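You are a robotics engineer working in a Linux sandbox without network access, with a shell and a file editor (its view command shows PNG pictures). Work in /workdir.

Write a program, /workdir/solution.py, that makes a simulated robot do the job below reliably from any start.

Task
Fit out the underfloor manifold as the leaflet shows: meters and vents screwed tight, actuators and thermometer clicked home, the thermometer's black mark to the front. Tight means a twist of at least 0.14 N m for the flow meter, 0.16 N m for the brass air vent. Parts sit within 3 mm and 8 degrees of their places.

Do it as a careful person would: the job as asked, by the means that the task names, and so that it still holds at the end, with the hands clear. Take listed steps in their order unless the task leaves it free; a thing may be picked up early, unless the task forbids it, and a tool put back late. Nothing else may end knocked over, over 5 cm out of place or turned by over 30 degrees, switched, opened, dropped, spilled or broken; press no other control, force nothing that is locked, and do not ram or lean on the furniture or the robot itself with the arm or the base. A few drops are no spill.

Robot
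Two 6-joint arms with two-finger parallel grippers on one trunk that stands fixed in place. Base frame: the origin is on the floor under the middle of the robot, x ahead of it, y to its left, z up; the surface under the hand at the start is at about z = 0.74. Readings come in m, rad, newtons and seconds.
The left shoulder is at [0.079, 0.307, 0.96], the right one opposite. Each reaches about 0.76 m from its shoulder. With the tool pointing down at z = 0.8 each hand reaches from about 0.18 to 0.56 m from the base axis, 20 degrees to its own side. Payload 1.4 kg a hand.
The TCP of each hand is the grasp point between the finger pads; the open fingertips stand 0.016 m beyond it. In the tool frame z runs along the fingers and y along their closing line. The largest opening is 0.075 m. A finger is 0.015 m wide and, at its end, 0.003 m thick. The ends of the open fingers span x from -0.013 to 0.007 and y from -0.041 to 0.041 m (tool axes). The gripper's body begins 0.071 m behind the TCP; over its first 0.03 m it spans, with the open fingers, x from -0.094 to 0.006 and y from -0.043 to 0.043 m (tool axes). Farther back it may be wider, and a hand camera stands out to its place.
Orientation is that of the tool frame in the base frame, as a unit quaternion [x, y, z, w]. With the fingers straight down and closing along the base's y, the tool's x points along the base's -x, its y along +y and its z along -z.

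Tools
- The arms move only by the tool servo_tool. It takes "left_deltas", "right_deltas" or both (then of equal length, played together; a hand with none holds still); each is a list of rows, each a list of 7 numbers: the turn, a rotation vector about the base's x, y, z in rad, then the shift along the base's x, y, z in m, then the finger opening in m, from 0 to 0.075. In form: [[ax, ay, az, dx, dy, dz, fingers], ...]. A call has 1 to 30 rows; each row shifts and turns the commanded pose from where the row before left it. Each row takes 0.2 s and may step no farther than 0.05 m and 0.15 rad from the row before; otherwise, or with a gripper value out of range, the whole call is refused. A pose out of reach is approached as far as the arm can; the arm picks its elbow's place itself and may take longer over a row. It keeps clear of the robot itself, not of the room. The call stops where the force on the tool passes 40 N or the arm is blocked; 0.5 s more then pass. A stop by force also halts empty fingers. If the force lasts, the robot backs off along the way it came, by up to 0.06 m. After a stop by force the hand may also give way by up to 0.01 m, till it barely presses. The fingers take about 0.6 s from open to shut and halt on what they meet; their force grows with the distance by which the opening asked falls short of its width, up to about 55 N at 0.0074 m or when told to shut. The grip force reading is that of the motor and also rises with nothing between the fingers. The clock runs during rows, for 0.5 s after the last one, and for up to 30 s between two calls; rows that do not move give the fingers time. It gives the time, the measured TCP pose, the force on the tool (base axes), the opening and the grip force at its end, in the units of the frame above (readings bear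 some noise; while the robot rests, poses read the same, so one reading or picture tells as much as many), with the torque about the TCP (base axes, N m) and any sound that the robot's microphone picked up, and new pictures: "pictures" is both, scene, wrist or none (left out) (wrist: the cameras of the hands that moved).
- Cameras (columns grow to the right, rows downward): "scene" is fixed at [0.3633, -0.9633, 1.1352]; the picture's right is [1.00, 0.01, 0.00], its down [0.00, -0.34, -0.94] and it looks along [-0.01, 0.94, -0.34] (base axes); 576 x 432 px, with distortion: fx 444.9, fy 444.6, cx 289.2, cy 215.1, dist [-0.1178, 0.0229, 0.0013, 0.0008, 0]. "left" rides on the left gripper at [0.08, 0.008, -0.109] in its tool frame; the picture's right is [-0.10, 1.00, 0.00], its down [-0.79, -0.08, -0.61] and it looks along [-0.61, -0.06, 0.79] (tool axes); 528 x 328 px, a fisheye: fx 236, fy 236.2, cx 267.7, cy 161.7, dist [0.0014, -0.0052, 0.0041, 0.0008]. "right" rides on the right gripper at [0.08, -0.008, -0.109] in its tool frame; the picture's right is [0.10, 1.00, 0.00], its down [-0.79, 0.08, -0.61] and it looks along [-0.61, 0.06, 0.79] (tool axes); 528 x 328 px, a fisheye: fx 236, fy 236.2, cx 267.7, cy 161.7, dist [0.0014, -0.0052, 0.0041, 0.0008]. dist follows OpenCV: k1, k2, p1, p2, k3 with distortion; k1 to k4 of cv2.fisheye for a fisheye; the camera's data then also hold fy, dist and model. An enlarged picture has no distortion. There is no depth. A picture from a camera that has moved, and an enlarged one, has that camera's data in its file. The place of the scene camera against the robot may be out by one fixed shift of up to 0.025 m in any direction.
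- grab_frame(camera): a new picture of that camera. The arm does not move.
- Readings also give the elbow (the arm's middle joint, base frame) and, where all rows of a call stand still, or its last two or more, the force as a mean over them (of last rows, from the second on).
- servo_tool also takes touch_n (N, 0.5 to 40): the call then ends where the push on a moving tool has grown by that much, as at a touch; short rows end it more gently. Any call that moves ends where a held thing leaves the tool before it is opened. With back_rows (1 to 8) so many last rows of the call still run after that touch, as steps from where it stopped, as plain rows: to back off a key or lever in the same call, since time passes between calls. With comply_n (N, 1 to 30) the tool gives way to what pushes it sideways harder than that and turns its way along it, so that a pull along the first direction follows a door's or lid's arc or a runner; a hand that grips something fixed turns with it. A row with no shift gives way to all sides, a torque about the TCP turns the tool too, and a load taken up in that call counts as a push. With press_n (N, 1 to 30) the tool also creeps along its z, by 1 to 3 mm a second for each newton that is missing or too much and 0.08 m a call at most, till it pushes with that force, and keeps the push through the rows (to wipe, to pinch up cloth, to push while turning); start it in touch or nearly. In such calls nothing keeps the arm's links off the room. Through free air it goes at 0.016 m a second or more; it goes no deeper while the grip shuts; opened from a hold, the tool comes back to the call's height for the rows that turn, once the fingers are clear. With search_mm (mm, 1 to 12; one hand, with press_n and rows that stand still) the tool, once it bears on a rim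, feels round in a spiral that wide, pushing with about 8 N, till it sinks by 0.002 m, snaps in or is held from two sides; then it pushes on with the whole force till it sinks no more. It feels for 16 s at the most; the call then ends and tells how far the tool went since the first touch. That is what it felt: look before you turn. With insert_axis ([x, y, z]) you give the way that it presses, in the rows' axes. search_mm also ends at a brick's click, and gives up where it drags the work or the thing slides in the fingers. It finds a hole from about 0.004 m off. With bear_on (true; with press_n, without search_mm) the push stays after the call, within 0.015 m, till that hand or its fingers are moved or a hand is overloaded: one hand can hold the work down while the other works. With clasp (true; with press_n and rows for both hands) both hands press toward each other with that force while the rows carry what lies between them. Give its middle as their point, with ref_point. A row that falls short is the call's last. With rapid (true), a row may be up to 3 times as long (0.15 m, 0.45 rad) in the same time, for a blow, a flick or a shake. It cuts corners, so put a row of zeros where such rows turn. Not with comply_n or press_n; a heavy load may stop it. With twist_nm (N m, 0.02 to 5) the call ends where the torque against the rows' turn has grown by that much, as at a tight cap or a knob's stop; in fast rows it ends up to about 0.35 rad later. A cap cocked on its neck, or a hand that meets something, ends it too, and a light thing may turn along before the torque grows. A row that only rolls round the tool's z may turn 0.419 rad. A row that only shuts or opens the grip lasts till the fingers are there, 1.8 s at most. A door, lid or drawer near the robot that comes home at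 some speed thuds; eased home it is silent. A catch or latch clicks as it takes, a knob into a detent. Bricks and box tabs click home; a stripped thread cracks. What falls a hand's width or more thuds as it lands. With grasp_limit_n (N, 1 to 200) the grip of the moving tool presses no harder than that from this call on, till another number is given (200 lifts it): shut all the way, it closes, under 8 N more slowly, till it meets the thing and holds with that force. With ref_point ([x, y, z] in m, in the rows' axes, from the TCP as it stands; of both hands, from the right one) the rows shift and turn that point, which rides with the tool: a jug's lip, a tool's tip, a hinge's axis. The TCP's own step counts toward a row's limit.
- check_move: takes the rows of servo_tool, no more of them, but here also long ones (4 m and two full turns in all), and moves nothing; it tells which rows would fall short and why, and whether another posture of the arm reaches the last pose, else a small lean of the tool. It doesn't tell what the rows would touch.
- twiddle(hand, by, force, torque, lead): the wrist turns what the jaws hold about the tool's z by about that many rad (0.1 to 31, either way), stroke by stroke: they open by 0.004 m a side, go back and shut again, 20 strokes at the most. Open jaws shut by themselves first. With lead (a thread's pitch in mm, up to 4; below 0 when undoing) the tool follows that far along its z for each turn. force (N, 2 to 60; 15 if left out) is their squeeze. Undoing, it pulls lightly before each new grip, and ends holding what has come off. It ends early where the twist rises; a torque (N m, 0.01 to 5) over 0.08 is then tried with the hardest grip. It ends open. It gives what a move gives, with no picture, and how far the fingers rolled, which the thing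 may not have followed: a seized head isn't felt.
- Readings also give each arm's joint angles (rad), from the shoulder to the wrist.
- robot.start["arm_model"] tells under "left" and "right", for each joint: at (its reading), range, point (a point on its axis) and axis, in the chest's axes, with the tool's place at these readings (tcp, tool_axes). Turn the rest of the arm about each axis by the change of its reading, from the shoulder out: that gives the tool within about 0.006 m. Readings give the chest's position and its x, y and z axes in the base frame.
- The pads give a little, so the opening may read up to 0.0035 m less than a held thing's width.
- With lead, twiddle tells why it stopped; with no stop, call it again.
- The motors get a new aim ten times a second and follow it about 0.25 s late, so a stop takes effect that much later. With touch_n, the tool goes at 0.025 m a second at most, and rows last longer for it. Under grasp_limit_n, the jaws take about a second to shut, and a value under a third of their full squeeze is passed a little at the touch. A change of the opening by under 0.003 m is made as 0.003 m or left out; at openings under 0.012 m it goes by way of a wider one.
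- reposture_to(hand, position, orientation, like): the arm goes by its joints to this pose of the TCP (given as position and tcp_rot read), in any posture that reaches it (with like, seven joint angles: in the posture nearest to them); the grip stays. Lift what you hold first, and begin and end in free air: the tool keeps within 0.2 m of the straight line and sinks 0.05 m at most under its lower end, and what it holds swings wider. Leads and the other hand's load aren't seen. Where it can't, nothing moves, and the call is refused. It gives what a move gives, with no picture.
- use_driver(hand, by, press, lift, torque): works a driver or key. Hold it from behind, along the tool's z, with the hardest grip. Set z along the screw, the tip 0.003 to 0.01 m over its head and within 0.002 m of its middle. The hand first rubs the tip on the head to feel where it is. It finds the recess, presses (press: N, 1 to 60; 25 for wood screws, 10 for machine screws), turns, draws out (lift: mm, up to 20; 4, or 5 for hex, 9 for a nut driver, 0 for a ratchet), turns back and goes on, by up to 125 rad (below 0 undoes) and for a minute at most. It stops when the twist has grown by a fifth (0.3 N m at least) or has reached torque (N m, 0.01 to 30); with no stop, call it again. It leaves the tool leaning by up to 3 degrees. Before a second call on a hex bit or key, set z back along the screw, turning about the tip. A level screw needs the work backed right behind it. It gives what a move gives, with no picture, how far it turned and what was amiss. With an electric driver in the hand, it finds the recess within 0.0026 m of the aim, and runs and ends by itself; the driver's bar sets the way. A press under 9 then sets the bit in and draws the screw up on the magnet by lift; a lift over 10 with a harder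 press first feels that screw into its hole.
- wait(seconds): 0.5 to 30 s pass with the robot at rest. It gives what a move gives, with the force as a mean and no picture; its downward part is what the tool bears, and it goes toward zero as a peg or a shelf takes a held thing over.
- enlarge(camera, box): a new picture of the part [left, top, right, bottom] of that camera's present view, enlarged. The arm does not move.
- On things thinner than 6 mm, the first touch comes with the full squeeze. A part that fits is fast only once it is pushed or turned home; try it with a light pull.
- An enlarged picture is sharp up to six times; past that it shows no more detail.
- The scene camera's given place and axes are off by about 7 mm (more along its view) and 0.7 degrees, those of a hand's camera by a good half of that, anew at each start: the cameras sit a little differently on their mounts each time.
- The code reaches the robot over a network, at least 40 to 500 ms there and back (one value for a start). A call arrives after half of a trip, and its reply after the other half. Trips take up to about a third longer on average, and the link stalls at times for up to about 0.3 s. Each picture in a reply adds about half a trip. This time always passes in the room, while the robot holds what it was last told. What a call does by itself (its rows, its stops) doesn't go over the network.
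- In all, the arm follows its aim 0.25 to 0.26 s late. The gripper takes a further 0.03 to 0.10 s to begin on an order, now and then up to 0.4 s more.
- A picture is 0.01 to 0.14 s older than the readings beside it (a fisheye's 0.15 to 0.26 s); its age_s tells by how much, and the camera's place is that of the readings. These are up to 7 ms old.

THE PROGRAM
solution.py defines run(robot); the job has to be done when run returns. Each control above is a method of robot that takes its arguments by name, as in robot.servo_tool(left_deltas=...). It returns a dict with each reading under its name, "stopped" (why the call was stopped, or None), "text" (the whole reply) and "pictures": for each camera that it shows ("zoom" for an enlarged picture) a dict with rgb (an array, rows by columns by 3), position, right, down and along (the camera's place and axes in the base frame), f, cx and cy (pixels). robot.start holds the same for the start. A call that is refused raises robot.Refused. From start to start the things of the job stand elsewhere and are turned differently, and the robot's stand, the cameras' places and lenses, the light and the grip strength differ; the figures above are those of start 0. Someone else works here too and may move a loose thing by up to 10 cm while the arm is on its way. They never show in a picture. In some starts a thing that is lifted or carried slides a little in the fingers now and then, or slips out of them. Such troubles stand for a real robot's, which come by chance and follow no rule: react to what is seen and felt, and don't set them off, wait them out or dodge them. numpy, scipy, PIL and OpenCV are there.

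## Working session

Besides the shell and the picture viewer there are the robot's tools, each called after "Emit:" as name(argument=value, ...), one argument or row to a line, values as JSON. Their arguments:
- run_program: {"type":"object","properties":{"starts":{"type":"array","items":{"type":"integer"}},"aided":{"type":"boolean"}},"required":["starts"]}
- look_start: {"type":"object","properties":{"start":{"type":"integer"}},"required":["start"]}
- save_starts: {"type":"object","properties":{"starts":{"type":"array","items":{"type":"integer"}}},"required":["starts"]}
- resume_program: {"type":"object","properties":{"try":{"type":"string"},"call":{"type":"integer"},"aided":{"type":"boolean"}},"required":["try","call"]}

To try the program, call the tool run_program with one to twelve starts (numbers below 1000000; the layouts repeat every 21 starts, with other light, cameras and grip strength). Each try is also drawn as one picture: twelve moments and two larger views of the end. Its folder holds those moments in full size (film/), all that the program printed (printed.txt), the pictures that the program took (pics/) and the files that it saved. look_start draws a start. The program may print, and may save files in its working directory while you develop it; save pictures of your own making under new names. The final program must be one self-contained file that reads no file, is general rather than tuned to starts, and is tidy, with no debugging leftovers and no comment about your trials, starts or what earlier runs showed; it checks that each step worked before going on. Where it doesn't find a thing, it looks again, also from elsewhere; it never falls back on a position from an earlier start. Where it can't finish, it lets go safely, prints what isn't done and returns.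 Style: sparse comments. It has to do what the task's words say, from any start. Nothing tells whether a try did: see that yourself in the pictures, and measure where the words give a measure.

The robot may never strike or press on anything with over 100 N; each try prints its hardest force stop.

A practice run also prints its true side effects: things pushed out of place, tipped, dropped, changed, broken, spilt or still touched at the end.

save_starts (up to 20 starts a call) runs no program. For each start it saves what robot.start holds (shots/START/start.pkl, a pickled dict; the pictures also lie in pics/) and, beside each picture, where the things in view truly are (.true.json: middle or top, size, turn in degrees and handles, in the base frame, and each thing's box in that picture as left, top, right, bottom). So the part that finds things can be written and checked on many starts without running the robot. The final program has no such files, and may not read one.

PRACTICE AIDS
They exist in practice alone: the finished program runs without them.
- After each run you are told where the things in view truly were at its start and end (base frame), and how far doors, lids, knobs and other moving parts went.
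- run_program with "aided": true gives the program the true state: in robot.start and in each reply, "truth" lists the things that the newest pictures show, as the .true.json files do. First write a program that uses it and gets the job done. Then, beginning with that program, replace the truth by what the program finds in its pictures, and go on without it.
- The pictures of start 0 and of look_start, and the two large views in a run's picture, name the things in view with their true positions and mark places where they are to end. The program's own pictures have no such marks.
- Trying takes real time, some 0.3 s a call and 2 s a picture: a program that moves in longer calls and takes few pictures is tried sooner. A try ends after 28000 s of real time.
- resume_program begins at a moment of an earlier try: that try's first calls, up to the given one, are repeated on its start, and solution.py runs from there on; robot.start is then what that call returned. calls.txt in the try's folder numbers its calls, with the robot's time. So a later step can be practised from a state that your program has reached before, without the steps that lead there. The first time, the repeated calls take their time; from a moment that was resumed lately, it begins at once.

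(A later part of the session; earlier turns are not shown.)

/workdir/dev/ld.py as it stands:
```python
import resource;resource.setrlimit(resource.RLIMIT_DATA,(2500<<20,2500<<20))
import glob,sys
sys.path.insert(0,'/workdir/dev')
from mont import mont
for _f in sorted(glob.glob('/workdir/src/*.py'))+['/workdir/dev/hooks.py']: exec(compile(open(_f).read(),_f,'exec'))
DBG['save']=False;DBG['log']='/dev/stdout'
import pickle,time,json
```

```bash
cd /workdir && cat src/70_fitter.py
```

```text
# ---------------------------------------------------------------- handling parts

class Handler(Worker):
    GRIP = 25

    def __init__(self, robot):
        super().__init__(robot)
        self.planner = Planner(self.bench, self.arms)

    def confirm(self, arm, part):
        """Looks at the part and its surroundings from close by."""
        picture = arm.look()
        self.track(arm, picture)
        if part.holder and part.holder is self.bench.rack:
            self.see_rack(arm, picture)
        self.take_stock(arm, picture, 0.2)
        if part not in self.bench.parts:
            raise Trouble(f"the {part.shape.name} has moved")
        picture = arm.zoom(part.middle, 0.055)
        if not self.observe(arm, part, picture):
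            self.bench.parts.remove(part)
            raise Trouble(f"the {part.shape.name} is not where it was")
        if part.keyed:
            self.read_dial(part, picture)

    def read_dial(self, part, picture):
        """Finds how the thermometer is turned, by its coloured arcs and then by its mark."""
        others, poses = [body for body in self.bench.bodies if body is not part], part.pose @ SPINS
        poses = poses[np.argsort(-tint_scores(part, picture, others, poses, 1))[:5]]
        trials = [fit(Body(part.shape, where), [picture], others, leeway((0, 0, 8), (0.2,) * 3), widths=(5, 3, 1.6, 1)) for where in poses]
        part.pose = max(trials, key=lambda trial: trial.score).pose

    def pick(self, arm, part, onward):
        planner = self.planner
        for _ in range(3):
            source, before = planner.source(part), part.pose
            costs, tools, widths = planner.options(arm, part, source)
            best = np.argmin(costs + onward)
            if np.isinf(costs[best] + onward[best]):
                break
            arm.opening = min(arm.WIDE, widths[best] + 0.03)
            self.travel(arm, arm.aloft(tools[best], part.middle[2] + part.shape.size + 0.035))
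            self.confirm(arm, part)
            tool, gap = part.pose @ inv(before) @ tools[best], widths[best] + PLAY
            if norm((part.pose - before)[:3, 3]) < 0.02 and planner.awkwardness(arm, tool[None], gap, source.lift, part) < costs[best] + 1.5:
                return self.take(arm, part, tool, widths[best])
        raise Trouble(f"the {part.shape.name} is hard to get at")

    def reach(self, arm, tool, gap, height):
        """Brings the open fingers straight down to the pose from this much higher."""
        arm.opening = gap / arm.GAP_SCALE
        self.travel(arm, arm.aloft(tool, tool[2, 3] + height, 2 * MM))
        arm.feel(shifted(tool, 4 * MM * Z), 0.01, 8 * MM)
        if arm.feel(tool, 4 * MM) > 2.5 * MM:
            raise Trouble("the fingers met something on their way down")

    def take(self, arm, part, tool, width):
        self.reach(arm, tool, width + PLAY, 0.04)
        arm.grasp(width, self.GRIP)
        arm.hold(part)
        arm.rise(arm.tool[2, 3] + 0.04)
        self.see_grip(arm, arm.zoom(part.middle, 0.05))

    def see_grip(self, arm, picture):
        """Measures how the part sits in the fingers, where it may have slid."""
        part = arm.held
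        for turn, shift in ((3, 2), (12, 6)):
            result = search(part, [picture], self.bench.bodies, leeway((0.7, turn, 0.7), (shift, 0.5, shift), arm.tool[:3, :3]))
            if result.score > 0.45:
                part.pose = result.pose
                if part.keyed:
                    self.read_dial(part, picture)
                arm.grip = inv(arm.tool) @ part.pose
                return True
        return False

    def put_down(self, arm, place, tool):
        part, grip = arm.held, arm.grip
        self.travel(arm, arm.aloft(tool, tool[2, 3] + 0.03))
        picture = arm.look()
        self.track(arm, picture)
        self.take_stock(arm, picture, 0.15)
        if self.bench.elbow_room(self.bench.floor(part.middle[None]), [part]) < 0.03:
            raise Trouble("something has been put on the free spot")
        self.see_grip(arm, arm.zoom(part.middle, 0.05))
        tool = tool @ grip @ inv(arm.grip)
        arm.feel(shifted(tool, 4 * MM * Z), 0.01, 8 * MM)
        arm.feel(tool, 3 * MM, 5 * MM)
        arm.release(PLAY)
        if place.departure:
            part.pose = pose(self.bench.floor(part.pose[None, :3, 3])[0])
        arm.rise(arm.tool[2, 3] + 0.05)
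        self.confirm(arm, part)

    def fetch(self, part, goals):
        """Gets the part into a hand, by way of stop-overs if need be, in a grip that suits one of the goals."""
        for _ in range(5):
            if part.holder in self.arms:
                arm, places = part.holder, goals + [replace(stop, remaining=20) for stop in self.planner.stopovers(part)]
            else:
                part.mishaps += 1
                arm, onward, places = self.planner.route(part, goals)
                self.pick(arm, part, onward)
                part.mishaps = 0
            place, tool = self.planner.destination(arm, places)
            if place in goals:
                return arm, place, tool
            self.put_down(arm, place, tool)
        raise Trouble(f"the {part.shape.name} could not be turned the right way up")

    def unload(self):
        for arm in self.arms:
            if arm.held:
                self.put_down(arm, *self.planner.destination(arm, self.planner.stopovers(arm.held)))

    def set_aside(self, part, shunned=()):
        self.put_down(*self.fetch(part, self.planner.stands(part, self.planner.spots(part, shunned))))


# ---------------------------------------------------------------- the job

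@dataclass(eq=False)
class Seat:
    """A part's place on the manifold; entry and rest are the heights over it where the part first engages and where it sits loose."""
    shape: Shape
    home: np.ndarray
    entry: float
    rest: float
    part: Body = None
    done: bool = False


def leaflet():
    steps = [(METER, [(x, 48, 102) for x in LOOPS], 8, 5), (VENT, [(146.1, -48, 77), (146.1, 48, 102)], 8, 5),
             (COLLAR, [(x, 48, 126) for x in LOOPS], 42, 0), (THERMOMETER, [(-138, 48, 102.7)], 17.3, 5),
             (RING, [(x, -48, 83) for x in LOOPS], 20.5, 0), (ACTUATOR, [(x, -48, 100.2) for x in LOOPS], 3, 1)]
    return [Seat(shape, np.array(home) * MM, entry * MM, rest * MM) for shape, homes, entry, rest in steps for home in homes]


class Fitter(Handler):
    HANDY = np.array([0.425, 0.05, TABLE])
    RUN_DOWN = {METER: 40, VENT: 30}  # grips that slip before a thread can strip
    RIM = carry(np.eye(4), MANIFOLD.edges[np.isclose(MANIFOLD.edges[:, 2], 18 * MM), :3])

    def __init__(self, robot):
        super().__init__(robot)
        self.seats = leaflet()

    def look_round(self):
        for arm in self.arms:
            self.find_manifold(arm)
            self.scan(arm, self.half(arm), 4)

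    def handy_shift(self):
        """The shift that brings the manifold within easy reach of both arms, as far as table and rack allow."""
        bench = self.bench
        shifts, rim = grid(span(0.22, 0.01), span(0.1, 0.01), [0]), carry(bench.manifold.pose, self.RIM)
        strain = (norm((bench.manifold.pose[:3, 3] + shifts - self.HANDY) * (1, 0.55, 0)) / 0.03) ** 2
        apart = min(0.03, bench.rack.distance(rim, 1).min())
        for shift in shifts[np.argsort(strain + 12 * norm(shifts) + 0.8 * shifts.any(1))]:
            way = (rim + np.linspace(0, shift, 8)[:, None]).reshape(-1, 3)
            if not shift.any() or shift[0] <= 0 and bench.rack.distance(way, 1).min() >= apart and np.percentile(bench.inland(rim + shift), 15) > -0.02:
                return shift

    def draw_near(self):
        bench = self.bench
        self.unload()
        for _ in range(12):
            shift = self.handy_shift()
            if not shift.any():
                return
            swept = [Body(MANIFOLD, shifted(bench.manifold.pose, s)) for s in np.linspace(0, shift, 4)]
            in_way = [p for p in bench.loose if any(body.covers(p.middle, p.shape.radius + 0.025) for body in swept[1:])
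                      and (p.middle - bench.manifold.middle) @ shift > 0]
            if in_way:
                self.set_aside(self.easiest(in_way), swept)
            else:
                self.pull(shift)

    def pull(self, shift):
        """Slides the manifold by the valve stud that best keeps it square to the robot."""
        where = self.bench.manifold.pose
        levers = carry(where, np.array([(x, -48, 97) for x in LOOPS]) * MM) - where[:3, 3]
        turns = np.cross(levers, shift)[:, 2] / 0.025
        lever = levers[np.argmin(np.abs(turns) + 0.5 * np.abs(wrap(heading(where[:3, 1]) + turns)))]
        arm, tool = self.planner.handle(where[:3, 3] + lever, 0.035, shift)
        arm.opening = 0.05
        self.travel(arm, arm.aloft(tool, tool[2, 3] + 0.05))
        self.orient(arm)
        tool = self.bench.manifold.pose @ inv(where) @ tool
        self.reach(arm, tool, 0.035, 0.03)
        arm.grasp(20.7 * MM, 45)
        arm.feel(shifted(tool, shift), 0.012, 0.1, unit(shift), until=lambda: norm(arm.force) > 32)
        arm.relax()
        self.calibration.move_manifold(shifted(self.bench.manifold.pose, (arm.tool - tool)[:3, 3]), 0.004, 0.1)
        self.bench.move(self.bench.manifold, self.calibration.manifold)
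        arm.release(0.02)
        arm.rise(arm.tool[2, 3] + 0.09)
        self.orient(arm)

    def gather(self):
        """Brings out what lies behind the manifold while that is still low."""
        self.unload()
        where = inv(self.bench.manifold.pose)
        while behind := [p for p in self.bench.loose if carry(where, p.middle)[1] > 0.06 and abs(carry(where, p.middle)[0]) < 0.23]:
            self.set_aside(behind[0])

    def easiest(self, parts, goal=None):
        planner = self.planner
        onward = planner.costs(parts[0], goal) if goal else 0
        starts = [planner.costs(part, planner.source(part)) for part in parts]
        return parts[np.argmin([min((start + onward).min(), start.min() + 15, 40) + 4 * part.mishaps - 3 * part.middle[1]
                                for part, start in zip(parts, starts)])]

    def place(self, seat, part):
        return Place(self.bench.manifold.pose @ pose(seat.home) @ SPINS[:1 if part.keyed else None], seat.entry + 0.016)

    def over(self, arm, seat, height):
        """The tool's pose that holds its part upright at this height over the seat."""
        held, home = arm.held.pose, self.bench.manifold.pose @ pose(seat.home + Z * height)
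        if seat.shape is THERMOMETER and abs(self.twist(arm.held)) < 20 * DEG:
            return home @ inv(arm.grip)
        return shifted(swung(arm.tool, np.cross(held[:3, 2], Z), held[:3, 3]), (home - held)[:3, 3])

    def twist(self, part):
        return heading((inv(self.bench.manifold.pose) @ part.pose)[:3, 0])

    def offset(self, seat, part):
        return carry(inv(self.bench.manifold.pose), part.pose[:3, 3]) - seat.home

    def sight(self, arm, seat):
        """One picture of the seat and the held part, so that the arm's errors drop out between them."""
        picture = arm.zoom(carry(self.bench.manifold.pose, seat.home + Z * (0.008 + seat.entry / 2)), 0.075)
        if not self.track(arm, picture):
            self.orient(arm)
            arm.restate(picture)
        self.see_grip(arm, picture)

    def centred(self, arm, seat):
        """A look that the calibration does not keep: a hand that bears on something is bent more than it reads."""
        calibration = self.calibration
        kept = calibration.state.copy(), calibration.covariance
        self.sight(arm, seat)
        off = self.offset(seat, arm.held)
        calibration.state, calibration.covariance = kept
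        self.bench.move(self.bench.manifold, calibration.manifold)
        arm.locate()
        return norm(off[:2]) < 2 * MM and off[2] < seat.rest + 1.5 * MM

    def insert(self, arm, seat, tool):
        part, step = arm.held, 2.5 * MM
        self.travel(arm, arm.aloft(tool, tool[2, 3] + seat.entry + 0.022))
        for probe in np.r_[np.zeros((3, 3)), circle(1.2 * MM, 4), circle(2.2 * MM, 6)]:
            self.sight(arm, seat)
            arm.move(nudged(arm.goal, twist_between(arm.tool, self.over(arm, seat, seat.entry + 0.016))), 0.008)
            arm.feel(shifted(self.over(arm, seat, seat.entry + 7 * MM), probe), 3 * MM)
            self.sight(arm, seat)
            target = shifted(self.over(arm, seat, seat.rest), probe)
            if arm.feel(shifted(target, Z * max(0, seat.entry - seat.rest - 6 * MM)), step) < 1.5 * MM:
                arm.feel(target, 4 * MM)
            if self.offset(seat, part)[2] < seat.rest + 1.5 * MM and (seat.entry > 5 * MM or self.centred(arm, seat)):
                arm.release()
                seat.part = part
                return arm.rise(arm.tool[2, 3] + 0.04)
            arm.relax()
        raise Trouble(f"the {part.shape.name} does not go in")

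    def inspect(self, arm, seat, height=0):
        """Checks that the part stands square in its seat, no higher than this over its home."""
        bench, part = self.bench, seat.part
        part.holder, picture = None, arm.zoom(part.middle, 0.075)
        if not self.track(arm, picture):
            self.orient(arm)
            arm.restate(picture)
        part.pose = bench.manifold.pose @ pose(seat.home + Z * height, about(Z, self.twist(part)))
        result = search(part, [picture], bench.bodies, leeway((2, 2, 0), (1, 1, 3)))
        if result.score < 0.4:
            seat.part = None
            bench.parts.remove(part)
            raise Trouble(f"the {part.shape.name} has not stayed in its seat")
        part.pose = result.pose
        if part.keyed:
            self.read_dial(part, picture)
        off = self.offset(seat, part)
        if not -3 * MM < off[2] < height + 2.5 * MM or norm(off[:2]) > 3 * MM or part.pose[2, 2] < np.cos(6 * DEG) or part.keyed and abs(self.twist(part)) > 5 * DEG:
            seat.part = None
            raise Trouble(f"the {part.shape.name} does not sit right")
        part.pose = bench.manifold.pose @ pose(seat.home + Z * height, about(Z, self.twist(part)))
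        part.attach(bench.manifold)

    def screw(self, seat):
        part, manifold = seat.part, self.bench.manifold
        arm, stroke = self.planner.stroke(part)
        width, at, turned = 2 * part.shape.radius, len(stroke) // 2, 0
        stroke, arm.opening = inv(manifold.pose) @ stroke, width + 0.02

        def tools():
            return shifted(manifold.pose @ stroke, -Z * seat.rest * min(1, turned / 18))

        self.travel(arm, arm.aloft(tools()[at], tools()[at, 2, 3] + 0.05))
        self.orient(arm)
        self.reach(arm, tools()[at], width + PLAY, 0.04)
        while turned < 35:
            arm.follow(tools()[at::-1])
            arm.grasp(width, self.RUN_DOWN[part.shape])
            for chunk in np.array_split(np.arange(1, len(stroke) - 1), max(1, len(stroke) // 7)):
                arm.follow(tools()[chunk], grasp_limit_n=self.RUN_DOWN[part.shape])
                at, turned = chunk[-1], turned + len(chunk) * TURN_STEP
                if arm.torque[2] > 0.15 and self.tighten(arm, tools()[at + 1]):
                    arm.release(PLAY)
                    arm.relax()
                    arm.rise(arm.tool[2, 3] + 0.05)
                    return self.inspect(arm, seat)
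            arm.release(0.8 * PLAY)
        raise Trouble(f"the {part.shape.name} does not come tight")

    @staticmethod
    def tighten(arm, end):
        """Turns on by degrees with the hardest grip. The reading has to exceed the twist asked for by the wrist's friction."""
        arm.set_gap(0, grasp_limit_n=200)
        twists = [arm.torque[2]]
        for tool in line(arm.goal, end, 0.01, DEG):
            if min(twists[-2:]) > 0.34:
                return True
            arm.follow([tool])
            twists.append(arm.torque[2])
        return np.median(twists[-5:]) > 0.24

    def clicked(self):
        return any(arm.clicks for arm in self.arms)

    def press(self, seat):
        """Pushes on the part's top with the fingertips until it clicks."""
        part, tip = seat.part, np.array([5, 0, 16]) * MM
        arm, tool = self.planner.handle(carry(part.pose, Z * (part.shape.height + 9 * MM)), 8 * MM, part=part)
        arm.opening = 0.06
        self.travel(arm, shifted(tool, 0.025 * Z))
        self.orient(arm)
        tool = shifted(tool, carry(part.pose, Z * part.shape.height) - carry(tool, tip))
        arm.set_gap(8 * MM)
        arm.move(shifted(tool, 0.016 * Z))
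        arm.feel(tool, 5 * MM)
        arm.feel(shifted(tool, -0.015 * Z), 2 * MM, 0.03, until=lambda: self.clicked() or arm.force[2] > 35)
        arm.relax()
        arm.opening = 0.06
        arm.rise(arm.tool[2, 3] + 0.03)
        self.inspect(arm, seat, 0 if self.clicked() else seat.rest)
        if not self.clicked():
            raise Trouble(f"the {part.shape.name} has not clicked")

    def spare(self, shape):
        """The parts of this kind that are still to be fitted; where none is known, it looks for them."""
        def known():
            return [part for part in self.bench.of(shape) if all(part is not seat.part for seat in self.seats)]

        if all(part.mishaps > 2 for part in known()):
            self.survey(8, [shape])
        if not known():
            self.bench.may_lie.add(shape)
            raise Trouble(f"no {shape.name} is to be found")
        return [part for part in known() if part.holder in self.arms] or known()

    def fit_out(self, seat):
        if not seat.part:
            parts = self.spare(seat.shape)
            goal = self.place(seat, parts[0])
            arm, _, tool = self.fetch(self.easiest(parts, goal), [goal])
            for each in self.arms:
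                each.clicks = 0
            self.insert(arm, seat, tool)
            self.inspect(arm, seat, seat.rest)
        if seat.shape in (METER, VENT):
            self.screw(seat)
        if seat.shape in (THERMOMETER, ACTUATOR) and not self.clicked():
            self.press(seat)
        seat.done = True

    def recover(self):
        """After trouble: gets the hand clear and looks at how things stand around it."""
        arm, bench = self.active, self.bench
        spot = arm.tool[:3, 3] * (1, 1, 0) + Z * TABLE
        if arm.held and arm.gap < 5 * MM:
            bench.may_lie.add(arm.held.shape)
            bench.parts.remove(arm.held)
            arm.held = None
        if not arm.held and arm.opening == 0:
            arm.release(PLAY)
        arm.relax()
        arm.rise(min(arm.tool[2, 3] + 0.06, TABLE + 0.25))
        if self.disoriented:
            self.find_manifold(arm)
        if bench.manifold and self.missing():
            self.scan(arm, spot + grid(span(0.15, 0.03), span(0.15, 0.03), [0.01]), 3)

    def persist(self, step, *arguments):
        for attempt in range(10):
            try:
                if attempt:
                    self.recover()
                step(*arguments)
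                return True
            except Trouble as trouble:
                print(f"Setback: {trouble}.")
        return False

    def work(self):
        if all(self.persist(step) for step in (self.look_round, self.draw_near, self.gather)):
            for seat in self.seats:
                if not self.persist(self.fit_out, seat):
                    break

    def withdraw(self):
        self.unload()
        for arm in self.arms:
            self.park(arm)


def run(robot):
    fitter = Fitter(robot)
    fitter.work()
    fitter.persist(fitter.withdraw)
    left = [seat.shape.name for seat in fitter.seats if not seat.done]
    print("Not done: " + ", ".join(left) + "." if left else "The manifold is fitted out.")
```

```bash
cd /workdir && cat src/30_vision.py src/35_finding.py
```

```text
# ---------------------------------------------------------------- pictures and model fitting

def camera_pose(data):
    return pose(data["position"], rot(unrot(np.array([data[k] for k in ("right", "down", "along")]).T)))


class Picture:
    def __init__(self, data, camera, cast=(1, 1, 1)):
        self.rgb, self.camera, self.cast = data["rgb"], camera, np.array(cast)
        self.f = np.array([data["f"], data.get("fy", data["f"])])
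        self.fisheye = np.array(data["dist"]) if data.get("model") == "fisheye" else None
        self.centre = np.array([data["cx"], data["cy"]]) - 0.5 * (self.fisheye is not None)
        self.size = np.array(self.rgb.shape[1::-1])
        self.soft = 1.0 if self.fisheye is not None else 1.6
        self.border = np.ones(self.rgb.shape[:2], np.uint8)
        self.border[4:-4, 4:-4] = 0
        if self.fisheye is not None:
            rows, columns = np.indices(self.border.shape)
            self.border[np.hypot(columns - self.centre[0], rows - self.centre[1]) > 1.08 * self.f[0]] = 1
        self.blind, self.jaws, self.cache = self.border.copy(), None, {}

    @property
    def eye(self):
        return self.camera[:3, 3]

    @cached_property
    def channels(self):
        """Brightness, yellowness and redness, with the camera's cast and exposure evened out."""
        usual = np.median(np.r_[self.rgb[::4, ::4, 1][self.blind[::4, ::4] == 0], 125])
        gain = self.cast * np.clip(125 / (usual + 1), 0.75, 1.5)
        r, g, b = cv2.split(cv2.GaussianBlur(self.rgb * gain.astype(np.float32), (0, 0), 0.65 * self.soft))
        return cv2.merge([0.3 * r + 0.59 * g + 0.11 * b, (r + g) / 2 - b, r - g])

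    @cached_property
    def tints(self):
        light, yellow, red = cv2.split(self.channels)
        a, b = red / (light + 30), (yellow - red / 2) / (light + 30)
        neutral, warm = (a + b < 0.14) & (a + b > -0.3), (a + b > 0.16) & (a < 0.36) & (b < 0.32)
        return {"white": neutral & (light > 90), "grey": neutral & (light < 135), "blue": a + b < -0.3,
                "red": (a > 0.5) & (b < 0.22), "brass": (b > 0.2) & (b > 1.6 * a) | (b > 0.32),
                "brown": warm & (light < 85) & (a > 0.17), "pine": warm & (light > 70) & (a + b > 0.37), "wood": warm & (light > 62) & (a > 0.04)}

    def tint(self, name, grow=0):
        if (name, grow) not in self.cache:
            mask = (self.tints[name] & (self.blind == 0)).astype(np.uint8)
            self.cache[name, grow] = cv2.dilate(mask, np.ones((2 * grow + 1,) * 2, np.uint8))
        return self.cache[name, grow]

    def project(self, points):
        p = (points - self.eye) @ self.camera[:3, :3]
        if self.fisheye is None:
            return p[..., :2] / np.maximum(p[..., 2:], 1e-4) * self.f + self.centre
        r = np.maximum(norm(p[..., :2]), 1e-12)
        angle = np.arctan2(r, p[..., 2])
        bent = angle * np.polyval([*self.fisheye[::-1], 1], angle ** 2)
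        return p[..., :2] * (bent / r)[..., None] * self.f + self.centre

    def at_height(self, pixels, z):
        """The points at this height that the pixels show."""
        p = (np.asarray(pixels, float) - self.centre) / self.f
        depth = np.ones_like(p[..., :1])
        if self.fisheye is not None:
            angle = bent = np.maximum(norm(p), 1e-9)[..., None]
            for _ in range(3):
                angle = bent / np.polyval([*self.fisheye[::-1], 1], angle ** 2)
            p, depth = p * np.sin(angle) / bent, np.cos(angle)
        rays = np.concatenate([p, depth], -1) @ self.camera[:3, :3].T
        return self.eye + rays * (z - self.eye[2]) / np.minimum(rays[..., 2:], -1e-3)

    def at(self, image, pixels):
        p = np.clip(np.rint(pixels), 0, self.size - 1).astype(int)
        return image[p[..., 1], p[..., 0]]

    def mask_hand(self, tool, gap, margin):
        self.jaws = inv(tool), gap / 2 + MM
        finger = np.vstack([*FINGER_OUTLINE, (-70, 3, -36), (-100, 3, -44), (-60, 30, -62), (4, 28, -58), (4, 26, -46)])
        finger = finger * MM + (0, gap / 2, 0)
        palm = np.array([(-100, 60, 10), (-100, -60, 10), (0, -70, -72), (20, -60, -125), (20, 60, -125), (0, 70, -72)]) * MM
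        for corners in (finger, finger * (1, -1, 1), palm):
            rim = np.vstack([np.linspace(a, b, 6) for a, b in zip(corners, np.roll(corners, -1, 0))])
            pixels = np.clip(self.project(carry(tool, rim)), -9999, 9999).astype(np.int32)
            cv2.fillPoly(self.blind, [pixels], 1)
            cv2.polylines(self.blind, [pixels], True, 1, int(2 * margin * self.f[0] / 0.14) + 2)

    def sees(self, points, others=(), body=None):
        pixels = self.project(points)
        seen = self.at(self.blind, pixels) == 0
        if self.jaws:
            between = (np.abs(carry(self.jaws[0], points)) < (0.04, self.jaws[1], 0.045)).all(-1)
            seen |= between & (self.at(self.border, pixels) == 0)
        for other in ([body] if body else []) + [o for o in others if o is not body]:
            seen[seen] = ~other.hides(points[seen], self.eye, -0.4 * MM if other is body else 0.8 * MM)
        return seen

    def edge_distances(self):
        """Distance to the nearest edge in eighths of a pixel, for each of eight edge directions."""
        if "edges" not in self.cache:
            gx, gy = (cv2.Sobel(self.channels, cv2.CV_32F, i, 1 - i) for i in (1, 0))
            angle = np.arctan2(2 * (gx * gy).sum(2), (gx * gx - gy * gy).sum(2)) / 2
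            size = np.sqrt((gx * gx + gy * gy).sum(2)) * self.soft
            edges = cv2.Canny((size * np.cos(angle)).astype(np.int16), (size * np.sin(angle)).astype(np.int16),
                              35, 70, L2gradient=True) > 0
            self.cache["edges"] = []
            for k in range(8):
                free = np.ones(edges.shape, np.uint8)
                free[edges] = np.cos(2 * angle[edges] - k * np.pi / 4) < 0.68
                self.cache["edges"].append(cv2.convertScaleAbs(cv2.distanceTransform(free, cv2.DIST_L2, 3).clip(0, 99), alpha=8))
        return self.cache["edges"]

    def closeness(self, blur):
        if blur not in self.cache:
            bell = (120 * np.exp(-0.5 * (np.arange(256) / 8 / blur) ** 2)).astype(np.uint8)
            maps, width = [cv2.LUT(d, bell) for d in self.edge_distances()], int(10 * blur) | 1
            maps = [cv2.addWeighted(m, 1, cv2.blur(m, (width, width)), -0.6, 0, dtype=cv2.CV_8S) for m in maps]
            self.cache[blur] = np.array(maps) * (self.blind == 0)
        return self.cache[blur]

    def edge_offsets(self, pixels, normals, stripes, reach):
        """Places and weights of the strongest edges (or dark stripes) along each normal."""
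        steps = span(reach + 1, 0.5)
        along = normals[:, ::-1] * (1, -1)
        profile = 0
        for k in (-1, 0, 1):
            p = ((pixels + k * along)[:, None] + steps[:, None] * normals[:, None]).astype(np.float32)
            profile = profile + cv2.remap(self.channels, p[..., 0], p[..., 1], cv2.INTER_CUBIC,
                                          borderMode=cv2.BORDER_REPLICATE) / 3
        strength = norm(np.gradient(profile, 0.5, axis=1))
        grey = np.pad(profile[stripes, :, 0], ((0, 0), (5, 5)), "edge")
        strength[stripes] = (grey[:, :-10] + grey[:, 10:]) / 2 - grey[:, 5:-5]
        a, b, c = strength[:, :-2], strength[:, 1:-1], strength[:, 2:]
        peaks = np.where((b > a) & (b >= c) & (b > 2.5), b, 0)
        places = steps[1:-1] + np.clip(0.25 * (a - c) / np.minimum(a - 2 * b + c, -1e-6), -1, 1)
        best = np.argsort(-peaks, 1)[:, :4]
        peaks = np.take_along_axis(peaks, best, 1)
        return np.take_along_axis(places, best, 1), peaks / (peaks + 8 / self.soft)


def seen_edges(body, picture, others):
    """Points, tangent steps and stripe flags of the body's edges that the picture should show."""
    rows = body.shape.edges_from(carry(inv(body.pose), picture.eye))
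    points = carry(body.pose, rows[:, :3])
    seen = picture.sees(points, others, body)
    return points[seen], rows[seen, 3:6] @ body.pose[:3, :3].T, rows[seen, 6] > 0


def match_scores(body, picture, others, poses, blur, most=150):
    """How well the body's edges lie on the picture's at each of the poses, which are near its own."""
    points, steps, _ = seen_edges(body, picture, others)
    if len(points) < 10:
        return np.zeros(len(poses))
    lengths = np.cumsum(np.minimum(norm(picture.project(points + steps) - picture.project(points)), 3 * blur))
    chosen = np.unique(np.searchsorted(lengths, np.linspace(0, lengths[-1], most, endpoint=False)))
    points, steps = points[chosen], steps[chosen]
    way = np.rint(heading(picture.project(points + 0.1 * steps) - picture.project(points)) / (np.pi / 8) + 4).astype(int) % 8
    p = np.clip(np.rint(picture.project(carry(poses @ inv(body.pose), points))), 0, picture.size - 1).astype(int)
    return picture.closeness(blur)[way, p[..., 1], p[..., 0]].mean(1) / 120


TRUST = 0.15  # the errors of neighbouring edge points are far from independent


@dataclass
class Fit:
    pose: np.ndarray
    score: float = 0.0
    count: int = 0
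    information: np.ndarray = None
    pull: np.ndarray = None
    surprise: float = 0.0
    colour: float = 0.0


def edge_terms(body, picture, others, width):
    points, steps, stripes = seen_edges(body, picture, others)
    if len(points) < 3:
        return None
    pixels = picture.project(points)
    slopes = np.stack([picture.project(points + 1e-5 * axis) - pixels for axis in (X, Y, Z)], 2) / 1e-5
    along = (slopes @ steps[..., None])[..., 0]
    normals = unit(along)[:, ::-1] * (1, -1)
    gradient = (normals[:, None] @ slopes)[:, 0]
    places, weights = picture.edge_offsets(pixels, normals, stripes, 2.5 * width)
    jacobian = np.c_[np.cross(points - body.pose[:3, 3], gradient), gradient]
    return jacobian / width, places / width, weights, np.minimum(1, norm(along) / 3)


def fit(body, pictures, others, spread, start=None, widths=(2.5, 1.6, 1.1, 0.8)):
    """Pulls the body's edges onto the pictures'. The columns of spread are the twists by which its pose may be off."""
    trial = Body(body.shape, body.pose if start is None else start)
    others = [o for o in others if o is not body]
    prior = np.linalg.inv(spread @ spread.T + 1e-10 * np.eye(6))
    for width in widths:
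        terms = [t for t in (edge_terms(trial, p, others, width * p.soft) for p in pictures) if t]
        if not terms:
            return Fit(trial.pose)
        J, places, strengths, shares = (np.concatenate(t) for t in zip(*terms))
        off, step, each = twist_between(body.pose, trial.pose), np.zeros(6), np.arange(len(J))
        for _ in range(8):
            misses = places - (J @ step)[:, None]
            weights = strengths * np.exp(-0.5 * misses ** 2)
            best = weights.argmax(1)
            weights = weights[each, best] * shares
            information, pull = (J.T * weights) @ J, (J.T * weights) @ misses[each, best]
            change = np.linalg.solve(TRUST * information + prior, TRUST * pull - prior @ (off + step))
            step += change
        trial.pose = nudged(trial.pose, step)
    return Fit(trial.pose, weights.sum() / shares.sum(), int(shares.sum()), TRUST * information,
               TRUST * (pull - information @ change), (off + step) @ prior @ (off + step))


def search(body, pictures, others, spread, starts=3, count=1500):
    """Like fit, where the pose may be off by many pixels: samples poses, coarse to fine, and fits the best few."""
    picture, random = pictures[0], np.random.default_rng(0)
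    points = seen_edges(body, picture, others)[0]
    if len(points) < 10:
        return Fit(body.pose)
    moves = (picture.project(carry(nudged(body.pose, 0.01 * spread.T), points)) - picture.project(points)) / 0.01
    ways, sizes, _ = np.linalg.svd(moves.reshape(len(moves), -1) / np.sqrt(len(points)), full_matrices=False)
    ways, sizes = ways.T @ spread.T, sizes + 1e-6
    samples = random.normal(0, 1.3, (2 * count, len(sizes)))
    blurs = [b for b in (9, 6, 4, 2.5) if np.prod(np.maximum(1, 3.5 * sizes / b)) > count / 4]
    for blur in blurs + [2.5, 1.5]:
        scores = match_scores(body, picture, others, nudged(body.pose, samples @ ways), blur)
        order, best = np.argsort(0.002 * norm(samples) ** 2 - scores)[:400], []
        while len(order) and len(best) < 20:
            best.append(samples[order[0]])
            order = order[norm((samples[order] - best[-1]) * sizes) > 1.5 * blur]
        samples = np.repeat(best, count // len(best), 0)
        samples = np.r_[best, samples + random.normal(0, np.minimum(0.6, 0.6 * blur / sizes), samples.shape)]
    trials = [fit(body, pictures, others, spread, nudged(body.pose, z @ ways)) for z in [0 * sizes] + best[:starts]]
    return max(trials, key=lambda trial: trial.score - 0.002 * trial.surprise)


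def leeway(turn=(0, 0, 0), shift=(0, 0, 0), axes=np.eye(3)):
    """A spread for fit, from degrees about and millimetres along the given axes."""
    return np.kron(np.eye(2), axes) * np.r_[np.multiply(turn, DEG), np.multiply(shift, MM)]


RIGID = leeway()


# ---------------------------------------------------------------- finding things by colour and outline

def workspace(step):
    return grid(np.arange(0.17, 0.82, step), span(0.68, step), [TABLE])


def colour_cast(data, tool, gap):
    """Gains that give the table top its usual colour."""
    picture = Picture(data, camera_pose(data))
    picture.mask_hand(tool, gap, 8 * MM)
    points = grid(np.arange(0.32, 0.7, 0.01), span(0.5, 0.01), [TABLE])
    colours = picture.at(picture.rgb, picture.project(points[picture.sees(points)])) + 1.0
    if len(colours) < 50:
        return np.ones(3)
    return np.exp(np.clip((0.16, 0, -0.22) - np.median(np.log(colours / colours[:, 1:2]), 0), -0.15, 0.15))


def tint_scores(body, picture, others, poses, grow):
    """The share of the body's surface that has its proper colour, at each of the poses."""
    points = carry(body.pose, body.shape.skin)
    facing = ~np.any([b.hides(points, picture.eye, -0.4 * MM) for b in (body, *others)], 0)
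    pixels, tints = picture.project(carry(poses, body.shape.skin[facing])), body.shape.tints[facing]
    free = picture.at(picture.blind, pixels) == 0
    hits = sum((picture.at(picture.tint(t, grow), pixels[..., tints == t, :]) * free[..., tints == t]).sum(-1) for t in set(tints))
    return hits / np.maximum(free.sum(-1), 0.6 * len(tints) + 1)


def suspects(shape, picture, others, spots):
    """Those of the spots where the picture shows a patch of the shape's colour and size that no known body explains."""
    def share(tint, points):
        pixels = picture.project(spots[:, None] + points)
        return picture.at(picture.tint(tint), pixels).sum(1) / np.maximum((picture.at(picture.blind, pixels) == 0).sum(1), 11)

    up, core, halo = Z * shape.radius, circle(0.7 * shape.radius, 16), circle(2.4 * shape.radius, 16)
    spots = spots[(norm(spots - picture.eye) < 0.62) & (picture.at(picture.tint(shape.tint, 8), picture.project(spots + up)) > 0)]
    inside, outside = share(shape.tint, up + core), share(shape.tint, up + halo)
    if shape.tint == "white":
        inside += share("blue", up + core)
    order = np.argsort(outside - inside)
    spots = spots[order[((inside > 0.7) & (outside < 0.35) & (share("wood", up + halo) + share("brown", up + halo) > 0.3))[order]]]
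    for other in others:
        spots = spots[~other.hides(spots + up, picture.eye, 3 * MM)]
    found = []
    while len(spots):
        found.append(spots[0])
        spots = spots[norm(spots - spots[0]) > 2.2 * shape.radius]
    return found


def expanses(shape, picture):
    """The spots round which the picture shows most of a large shape's colour."""
    spots, around = workspace(0.015), np.r_[circle(0.3 * shape.size, 8), circle(0.6 * shape.size, 8)] + 0.02 * Z
    return spots[np.argsort(-picture.at(picture.tint(shape.tint, 2), picture.project(spots[:, None] + around)).mean(1))[:500]]


def hunt(shape, picture, others, spots, tilts=(0,)):
    """The best fit of the shape resting at or near one of the spots, with its colours counted into the score."""
    blur, trials = 4 if picture.fisheye is not None else 6, []
    for tilt in tilts:
        turns = 48 if shape.size > 0.1 else 18 if 0 < tilt < np.pi else 1
        for yaw in np.arange(turns) * 2 * np.pi / turns:
            poses = shifted(shape.resting(tilt, yaw), spots)
            colour = tint_scores(Body(shape, poses.mean(0)), picture, (), poses, 2)
            best = np.argsort(-colour)[:40]
            edges = match_scores(Body(shape, poses[best[0]]), picture, others, poses[best], blur)
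            trials.append(((colour[best] + edges).max(), poses[best[np.argmax(colour[best] + edges)]]))
    results = []
    for _, where in sorted(trials, key=lambda trial: -trial[0])[:3]:
        body = Body(shape, where)
        depth = np.r_[0, 0, 0, 0.03 * (body.middle - picture.eye)]
        spread = np.c_[leeway((2.5, 2.5, 5), [3 + 25 * shape.size] * 3), depth]
        result = search(body, [picture], others, spread, starts=1, count=600)
        result.colour = tint_scores(Body(shape, result.pose), picture, others, result.pose, 1)
        results.append(result)
    return max(results, key=lambda result: result.score + 0.5 * result.colour)
```

```bash
cd /workdir && ls dev && cat dev/batch.py && cat dev/trace.py && cat dev/mk.sh dev/replay.py dev/sub.py
```

```text
D.pkl
F.pkl
base0.py
batch.py
bun.py
cal_dump.py
dry.py
ds.py
e1.py
e2.py
e3.py
e4.py
e5.py
fits.sh
hooks.py
kin0.py
lag.py
ld.py
mk.sh
mont.py
off.py
r.sh
replay.py
st.py
sub.py
t.py
t2.py
t3.py
tail.py
trace.py
trk.py
v.sh
x0.py
exec(open('/workdir/dev/ld.py').read())
C=Calibration;REF=None;KAP=1;LIN=1
BASE={'right':np.array([.06,-.3,.96]),'left':np.array([.06,.3,.96])}
GROUPS=dict(off=[.02,.035,.035,.07,.035,.035],sag=[.001,.002,.003],base=[.003,.005,.001,.0015,.0015,.0015],mount=[.005]*3+[.004]*3,
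 scale=[.02]*6,sin1=[.01]*12,sin2=[.005]*12,links=[.002]*18,tool=[.03]*3+[.003]*3,lash=[2.]*6,sag5=[.02,.05],axes=[.005]*18,focal=[.01],bigbase=[.02]*3+[.01]*3,sgn=[.005]*3,held=[.005]*3,rotoff=[.02,1e-9,1e-9,.05,.03,1e-9],k=[.5],shift=[.02]*3,cap=[1.],prad=[.01,.01],pscale=[.02]*3,aff=[.03]*9,rcap=[.1,1.],ik=[.02]*3,lin=[1.],nofix=[1.],jk=[.02]*3,jcap=[.5],damp=[.7],fade=[.5,.5,.5])
def fwd(base,q,links,axes):
    p,R=base+np.zeros((len(q),3)),np.eye(3)
    for i in range(6):
        R=R@rot(axes[i])@about(JOINT_AXES[i],q[:,i]);p=p+R@(LINKS[i]+links[i])
    return pose(p,R)
def model(D,P):
    q=D['q'];g=lambda k:P.get(k,np.zeros(len(GROUPS[k])))
    if 'ik' in P:
        T0,pts,ax=forward(D['base'],q);J=np.concatenate([ax,np.cross(ax,T0[:,None,:3,3]-pts)],2).swapaxes(1,2)
        q=q+np.linalg.solve(J,np.r_[0,0,0,P['ik']]);D=dict(D,fix=inv(forward(D['base'],q)[0])@shifted(D['reading'],P['ik']))
    if 'jk' in P:
        T0,pts,ax=forward(D['base'],q);J=np.concatenate([ax,np.cross(ax,T0[:,None,:3,3]-pts)],2).swapaxes(1,2)
        if REF is not None:
            er=g('off')+0;er[1:4]+=KAP*(g('sag')+(.001,.003,.004))*C.gravity(REF);Tr,pr,ar=forward(D['base'],REF)
            P=dict(P,jk=P['jk']-(er@np.cross(ar,Tr[:3,3]-pr) if LIN else (forward(D['base'],REF+er)[0]-Tr)[:3,3]))
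        lam=.03*np.exp(P['damp'][0]) if 'damp' in P else 0
        dq=(J.swapaxes(1,2)@np.linalg.solve(J@J.swapaxes(1,2)+lam**2*np.eye(6),np.r_[0,0,0,P['jk']])[...,None])[...,0]
        if 'jcap' in P: c=.15*np.exp(P['jcap'][0]);m=np.abs(dq).max(1)+1e-9;dq*=((1+(m/c)**30)**(-1/30))[:,None]
        q=q+dq
    e=g('off')+D['lash']*(1+g('lash'))+g('scale')*(q-(0,.5,1.5,.5,0,0))+g('sin1')[:6]*np.sin(q)+g('sin1')[6:]*np.cos(q)+g('sin2')[:6]*np.sin(2*q)+g('sin2')[6:]*np.cos(2*q)
    G=C.gravity(q);e[:,1:4]+=(g('sag')+(.001,.003,.004))*G+g('sgn')*np.tanh(G/.15)+g('held')*D['held'][:,None]
    e[:,4]+=g('sag5')[0]*np.cos(q[:,1:4].sum(1))*np.sin(q[:,4]);e[:,5]+=g('sag5')[1]*D['reading'][:,2,1]
    b=g('base')+g('bigbase');B=shifted(swung(np.eye(4),b[:3],D['base']),b[3:])
    T=B@fwd(D['base'],q+e,g('links').reshape(6,3),g('axes').reshape(6,3))@shifted(D['fix'],g('nofix')[0]*D['fix'][:,:3,3])@nudged(np.eye(4),g('tool'))
    if 'lin' in P:
        T0,pts,ax=forward(D['base'],q);L=nudged(T0,(np.concatenate([ax,np.cross(ax,T0[:,None,:3,3]-pts)],2)*e[...,None]).sum(1));N=forward(D['base'],q+e)[0]
        T=nudged(T,P['lin'][0]*np.c_[unrot(L[:,:3,:3]@N[:,:3,:3].swapaxes(1,2)),(L-N)[:,:3,3]])
    ax=forward(D['base'],q)[2];T[:,:3,:3]=rot((ax*g('rotoff')[:,None]).sum(1))@T[:,:3,:3]
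    d=(T-D['reading'])[:,:3,3]*(1+g('k'))
    if 'cap' in P: c=.015*np.exp(P['cap'][0]);d=d*(c*np.tanh(norm(d)/c)/norm(d))[:,None]
    T[:,:3,3]=D['reading'][:,:3,3]+d+g('shift')*(1+g('fade')[0]*(q[:,2:3]-1.2).clip(-9,0)+g('fade')[1]*(q[:,2:3]-1.2).clip(0)+g('fade')[2]*(q[:,1:2]-.5))+about(Z,q[:,0])@np.r_[g('prad'),0]+g('pscale')*(T[:,:3,3]-(.4,0,.9))+(T[:,:3,3]-(.4,D['base'][1],.9))@g('aff').reshape(3,3).T
    if 'rcap' in P:
        r=unrot(T[:,:3,:3]@D['reading'][:,:3,:3].swapaxes(1,2));f=np.minimum(1,6*DEG*(1+P['rcap'][0])/norm(r))[:,None]
        T=nudged(D['reading'],np.c_[r*f,(T-D['reading'])[:,:3,3]*(1+(f-1)*P['rcap'][1])])
    inc=D['inc'].copy();inc[:,2,3]*=1+g('focal')[0]
    return T,T@nudged(D['mount'],g('mount'))@inc
def prep(r):
    O=[o for o in pickle.load(open('/tmp/obs_%s.pkl'%r,'rb')) if o['kind'][:3] in('man','fin')];out={}
    for a in BASE:
        L=[]
        for o in O:
            if o['arm']==a and (o['kind'][0]=='f' or o['n']>150 and all(norm(o['q']-p['q'])>.12 or p['kind'][0]=='f' for p in L[-2:])): L.append(o)
        D={k:np.array([o[k] for o in L]) for k in('q','lash','reading','inc','seg','info','pose','call','held')};D['fin']=np.array([o['kind'][0]=='f' for o in L]);D['mount']=L[0]['mount'];D['base']=BASE[a]
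        T,pts,ax=forward(BASE[a],D['q']);D['fix']=inv(T)@D['reading'];W=[]
        for i,o in enumerate(L):
            A=np.c_[ax[i],np.cross(ax[i],o['pose'][:3,3]-pts[i])].T*C.SIGMA[21:27]
            S=np.linalg.inv(o['info']+np.eye(6))+(0 if D['fin'][i] else A@A.T+np.diag([0,0,0,1,1,1])*.0005**2);W.append(np.linalg.inv(np.linalg.cholesky(S)))
        D['W']=np.array(W);out[a]=D
    return out
def solve(DD,names,G=None,tr=None):
    G=dict(GROUPS,**(G or {}));sig=np.concatenate([G[k] for k in names]);n=len(sig);segs=max(D['seg'].max() for D in DD.values())+1
    def un(x):
        i=0;P={}
        for k in names: P[k]=(x*sig)[i:i+len(G[k])];i+=len(G[k])
        return P
    def res(x,raw=False):
        M=x[2*n:].reshape(-1,3)*.01;r=[]
        for j,D in enumerate(DD.values()):
            T,S=model(D,un(x[j*n:(j+1)*n]));m=M[D['seg']];E=pose(np.c_[m[:,:2],0*m[:,0]+TABLE],about(Z,m[:,2]));E[D['fin']]=T[D['fin']]
            t=np.c_[unrot(S[:,:3,:3]@E[:,:3,:3].swapaxes(1,2)),(S-E)[:,:3,3]];r.append(t if raw else (D['W']@t[...,None]).ravel())
        return r if raw else np.concatenate(r+[x[:2*n]]+([((M[[0,-1]]-np.array(tr)*(1,1,DEG))/(.0005,.0005,.005)).ravel()] if tr else []))
    x=np.r_[np.zeros(2*n),np.tile([45,3,-157.],segs)]
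    for _ in range(5):
        r=res(x);J=np.array([(res(x+1e-4*e)-r)/1e-4 for e in np.eye(len(x))]).T;x=x-np.linalg.solve(J.T@J,J.T@r)
    r=res(x);return dict(ev=r@r+np.linalg.slogdet(J.T@J)[1],chi=r@r,m=len(r)-2*n,P=[un(x[:n]),un(x[n:2*n])],M=x[2*n:]*10,raw=res(x,True),r=r)
TR={24:[(.494,.077,-94),(.418,.055,-96)],30:[(.61,0,-90),(.459,-.011,-96)],22:[(.541,.026,-92),(.436,.051,-90)],27:[(.455,.118,-91),(.435,.072,-91)],28:[(.562,.028,-90),(.44,.016,-92)]}
B0=['off','sag','base','mount']
if sys.argv[0].endswith('batch.py'):
    DS=[prep('014_start%d'%s) for s in(22,24,27,28,30)]
    e0=[solve(D,B0) for D in DS];print([(round(e['chi']),e['m'],e['M'].round()[[0,1]].tolist()) for e in e0])
    for k in list(GROUPS)[4:]: print(k,[round(solve(D,B0+[k])['ev']-e['ev']) for D,e in zip(DS,e0)])
def _st(arm):
    d = twist_between(arm.aim, arm.reading)
    return 'lag %s %s F %s T %s gap %.1f/%.0fN' % (mm(d[3:]), dg(d[:3]), arm.force.tolist(), arm.torque.tolist(), arm.gap * 1e3, arm.reply[arm.name + '_finger_force'])
def _tl(arm, T):
    return '%s %s az %.0f lean %.0f room %.0f' % (arm.name[0], mm(T[:3, 3], 0), np.degrees(heading(np.cross(T[:3, 1], Z))), np.degrees(np.arctan2(-T[2, 0], -T[2, 2])), arm.room(T) * 1e3)
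def _pt(p): return '%s%s@%s' % (p.shape.name.split()[-1], '' if p.upright else '(L%.0f az%.0f)' % (np.degrees(np.arccos(p.pose[2, 2])), np.degrees(heading(p.pose[:3, 2]))), mm(p.middle, 0))
def _wrap(cls, name, before=None, after=None):
    if not hasattr(cls, name): return
    f = getattr(cls, name)
    def g(*a, **k):
        if before: dlog(before(*a, **k))
        r = f(*a, **k)
        if after:
            t = after(r, *a, **k)
            if t: dlog(t)
        return r
    setattr(cls, name, g)
_wrap(Arm, 'send', after=lambda r, arm, rows, **k: '      send %d %s' % (len(rows), _st(arm)))
_wrap(Arm, 'settle', after=lambda r, arm, *a, **k: '    settle %.1f' % (r * 1e3))
_wrap(Arm, 'feel', after=lambda r, arm, *a, **k: '  feel left %.1f %s' % (r * 1e3, _st(arm)))
_wrap(Arm, 'grasp', after=lambda r, arm, w, *a: '  grasp %.1f %s' % (w * 1e3, _st(arm)))
_wrap(Handler, 'take', before=lambda s, arm, p, T, w: '* take %s %s' % (_pt(p), _tl(arm, T)))
_wrap(Handler, 'see_grip', after=lambda r, s, arm, p: '  grip %s %s tilt %s' % (r, mm(arm.grip[:3, 3]), dg(arm.grip[:2, 2])))
_wrap(Handler, 'put_down', before=lambda s, arm, pl, T: '* put_down %s -> %s' % (_tl(arm, T), _pt(Body(arm.held.shape, T @ arm.grip))))
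_wrap(Fitter, 'pull', before=lambda s, sh: '* pull %s from %s %s' % (mm(sh), mm(s.bench.manifold.pose[:2, 3]), dg(s.calibration.state[62])), after=lambda r, s, sh: '* pulled %s %s' % (mm(s.bench.manifold.pose[:2, 3]), dg(s.calibration.state[62])))
_wrap(Fitter, 'sight', after=lambda r, s, arm, seat: '  sight %s tilt %s' % (mm(s.offset(seat, arm.held)), dg(arm.held.pose[:2, 2])))
_wrap(Fitter, 'insert', before=lambda s, arm, seat, T: '* insert %s %s' % (seat.shape.name, _tl(arm, T)))
_wrap(Planner, 'stroke', after=lambda r, s, p: '* stroke %d deg %s' % (8 * len(r[1]) - 8, _tl(r[0], r[1][0])))
_wrap(Fitter, 'fit_out', after=lambda r, s, seat: '* DONE %s %s t=%.0f cpu=%.0f' % (seat.shape.name, mm(seat.home[:2], 0), s.active.reply['time_s'], _time.process_time()))
_wrap(Fitter, 'press', before=lambda s, seat: '* press', after=lambda r, s, seat: '* pressed twist %s' % dg(s.twist(seat.part)))
_wrap(Handler, 'read_dial', after=lambda r, s, p, pic: '  dial %s' % dg(s.twist(p)))
_wrap(Fitter, 'look_round', after=lambda r, s: '* stock %s missing %s' % (' '.join(_pt(p) for p in s.bench.loose).replace('.0', '').replace(', ', ','), [m.name for m in s.missing()]))
_wrap(Fitter, 'centred', after=lambda r, *a: '* centred %s' % r)
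_tight = Fitter.tighten
Fitter.tighten = staticmethod(lambda arm, end: (lambda t0, r: (dlog('* tighten', t0, r, arm.torque[2]), r)[1])(arm.torque[2], _tight(arm, end)))
_ts = Worker.take_stock
def _ts2(s, *a):
    b = list(s.bench.parts); _ts(s, *a)
    rem = [p for p in b if p not in s.bench.parts]; add = [p for p in s.bench.parts if p not in b]
    far = lambda A, B: [_pt(p) for p in A if all(norm(p.middle - o.middle) > .012 for o in B)]
    if far(rem, add) or far(add, rem): dlog('* stock' if far(rem, add) else '  stock', '-', *far(rem, add), '+', *far(add, rem))
Worker.take_stock = _ts2
_T0 = Trouble.__init__
Trouble.__init__ = lambda s, *a: (dlog('* TROUBLE', *a), _T0(s, *a))[1]
def scene(robot, P, half=.05):
    d = robot.start['pictures']['scene']; C = camera_pose(d); p = carry(inv(C), P); u = p[:2] / p[2]; u = u * (1 + d['dist'][0] * (u @ u)) * d['f'] + (d['cx'], d['cy']); s = half * d['f'] / norm(p)
    r = robot.enlarge(camera='scene', box=[int(x) for x in (max(0, u[0] - s * 4 / 3), max(0, u[1] - s), min(576, u[0] + s * 4 / 3), min(432, u[1] + s))])
    _N[0] += 1; cv2.imwrite('%s/%04d.jpg' % (DBG['dir'], _N[0]), r['pictures']['zoom']['rgb'][..., ::-1]); dlog('   scene#%d' % _N[0])
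def truth(robot, arm, name, near):
    r = robot.grab_frame(camera=arm.name if arm else 'scene')
    L = [t for t in r.get('truth', []) if name in t['name']]; M = [t for t in r.get('truth', []) if 'manifold' in t['name']]
    if L and M:
        t = min(L, key=lambda t: norm(t['centre'] - near))
        dlog('* TRUTH', t['name'], mm(carry(inv(pose((*M[0]['centre'][:2], TABLE), about(Z, M[0]['yaw'] * DEG))), t['centre'])), {k: v for k, v in t.items() if k not in ('box', 'size', 'name', 'centre')}, M[0]['centre'], M[0]['yaw'])
    else: dlog('* TRUTH none', len(L), len(M))
START = int(_os.getcwd().split('start')[-1].split('_')[0]) if 'start' in _os.getcwd() else -1
#!/bin/bash
cd /workdir; cat src/*.py dev/hooks.py "$@" dev/tail.py > solution.py; python -m py_compile solution.py && wc -l solution.py
"""replay(run) -> namespace of that run's solution, and a function go(until) that replays its log."""
import resource;resource.setrlimit(resource.RLIMIT_DATA,(2500<<20,2500<<20))
import os,sys,pickle,time
sys.path.insert(0,'/workdir/dev')
from mont import mont
class Halt(BaseException): pass
def load(run):
    global RUN
    RUN='/workdir/runs/'+run
    d='/tmp/rp_'+run;os.makedirs(d,exist_ok=True);os.chdir(d);open('dev.txt','w')
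    exec(compile(open(RUN+'/solution.py').read(),RUN+'/solution.py','exec'),globals())
    DBG['save']=False
class Rep:
    class Refused(Exception): pass
    def __init__(s,until):
        s.log=readlog(RUN+'/log.pkl');s.start=next(s.log)[2];s.until=until
    def __getattr__(s,name):
        def call(**k):
            if DBG['calls']>=s.until: raise Halt
            n,kk,r=next(s.log);DBG['calls']+=1
            assert n==name,(DBG['calls'],n,name)
            return r
        return call
def go(until):
    global F,R,FRAMES
    R=Rep(until);F=Fitter(R)
    try: F.work()
    except Halt as h:
        FRAMES={};tb=h.__traceback__
        while tb: FRAMES[tb.tb_frame.f_code.co_name]=tb.tb_frame.f_locals;tb=tb.tb_next
    return F
def sub(f,a,b):
    f='/workdir/'+f if '/' in f else [g for g in __import__('glob').glob('/workdir/src/*') if f in g.split('/')[-1]][0]
    s=open(f).read(); assert s.count(a)==1,(f,s.count(a),a); open(f,'w').write(s.replace(a,b))
def cut(f,a,b,new):
    """replace from the start of a up to the start of b (None: end of file)"""
    f='/workdir/'+f if '/' in f else [g for g in __import__('glob').glob('/workdir/src/*') if f in g.split('/')[-1]][0]
    s=open(f).read(); assert s.count(a)==1,(f,s.count(a),a); i=s.index(a); j=len(s) if b is None else s.index(b,i+1); open(f,'w').write(s[:i]+new+s[j:])
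```

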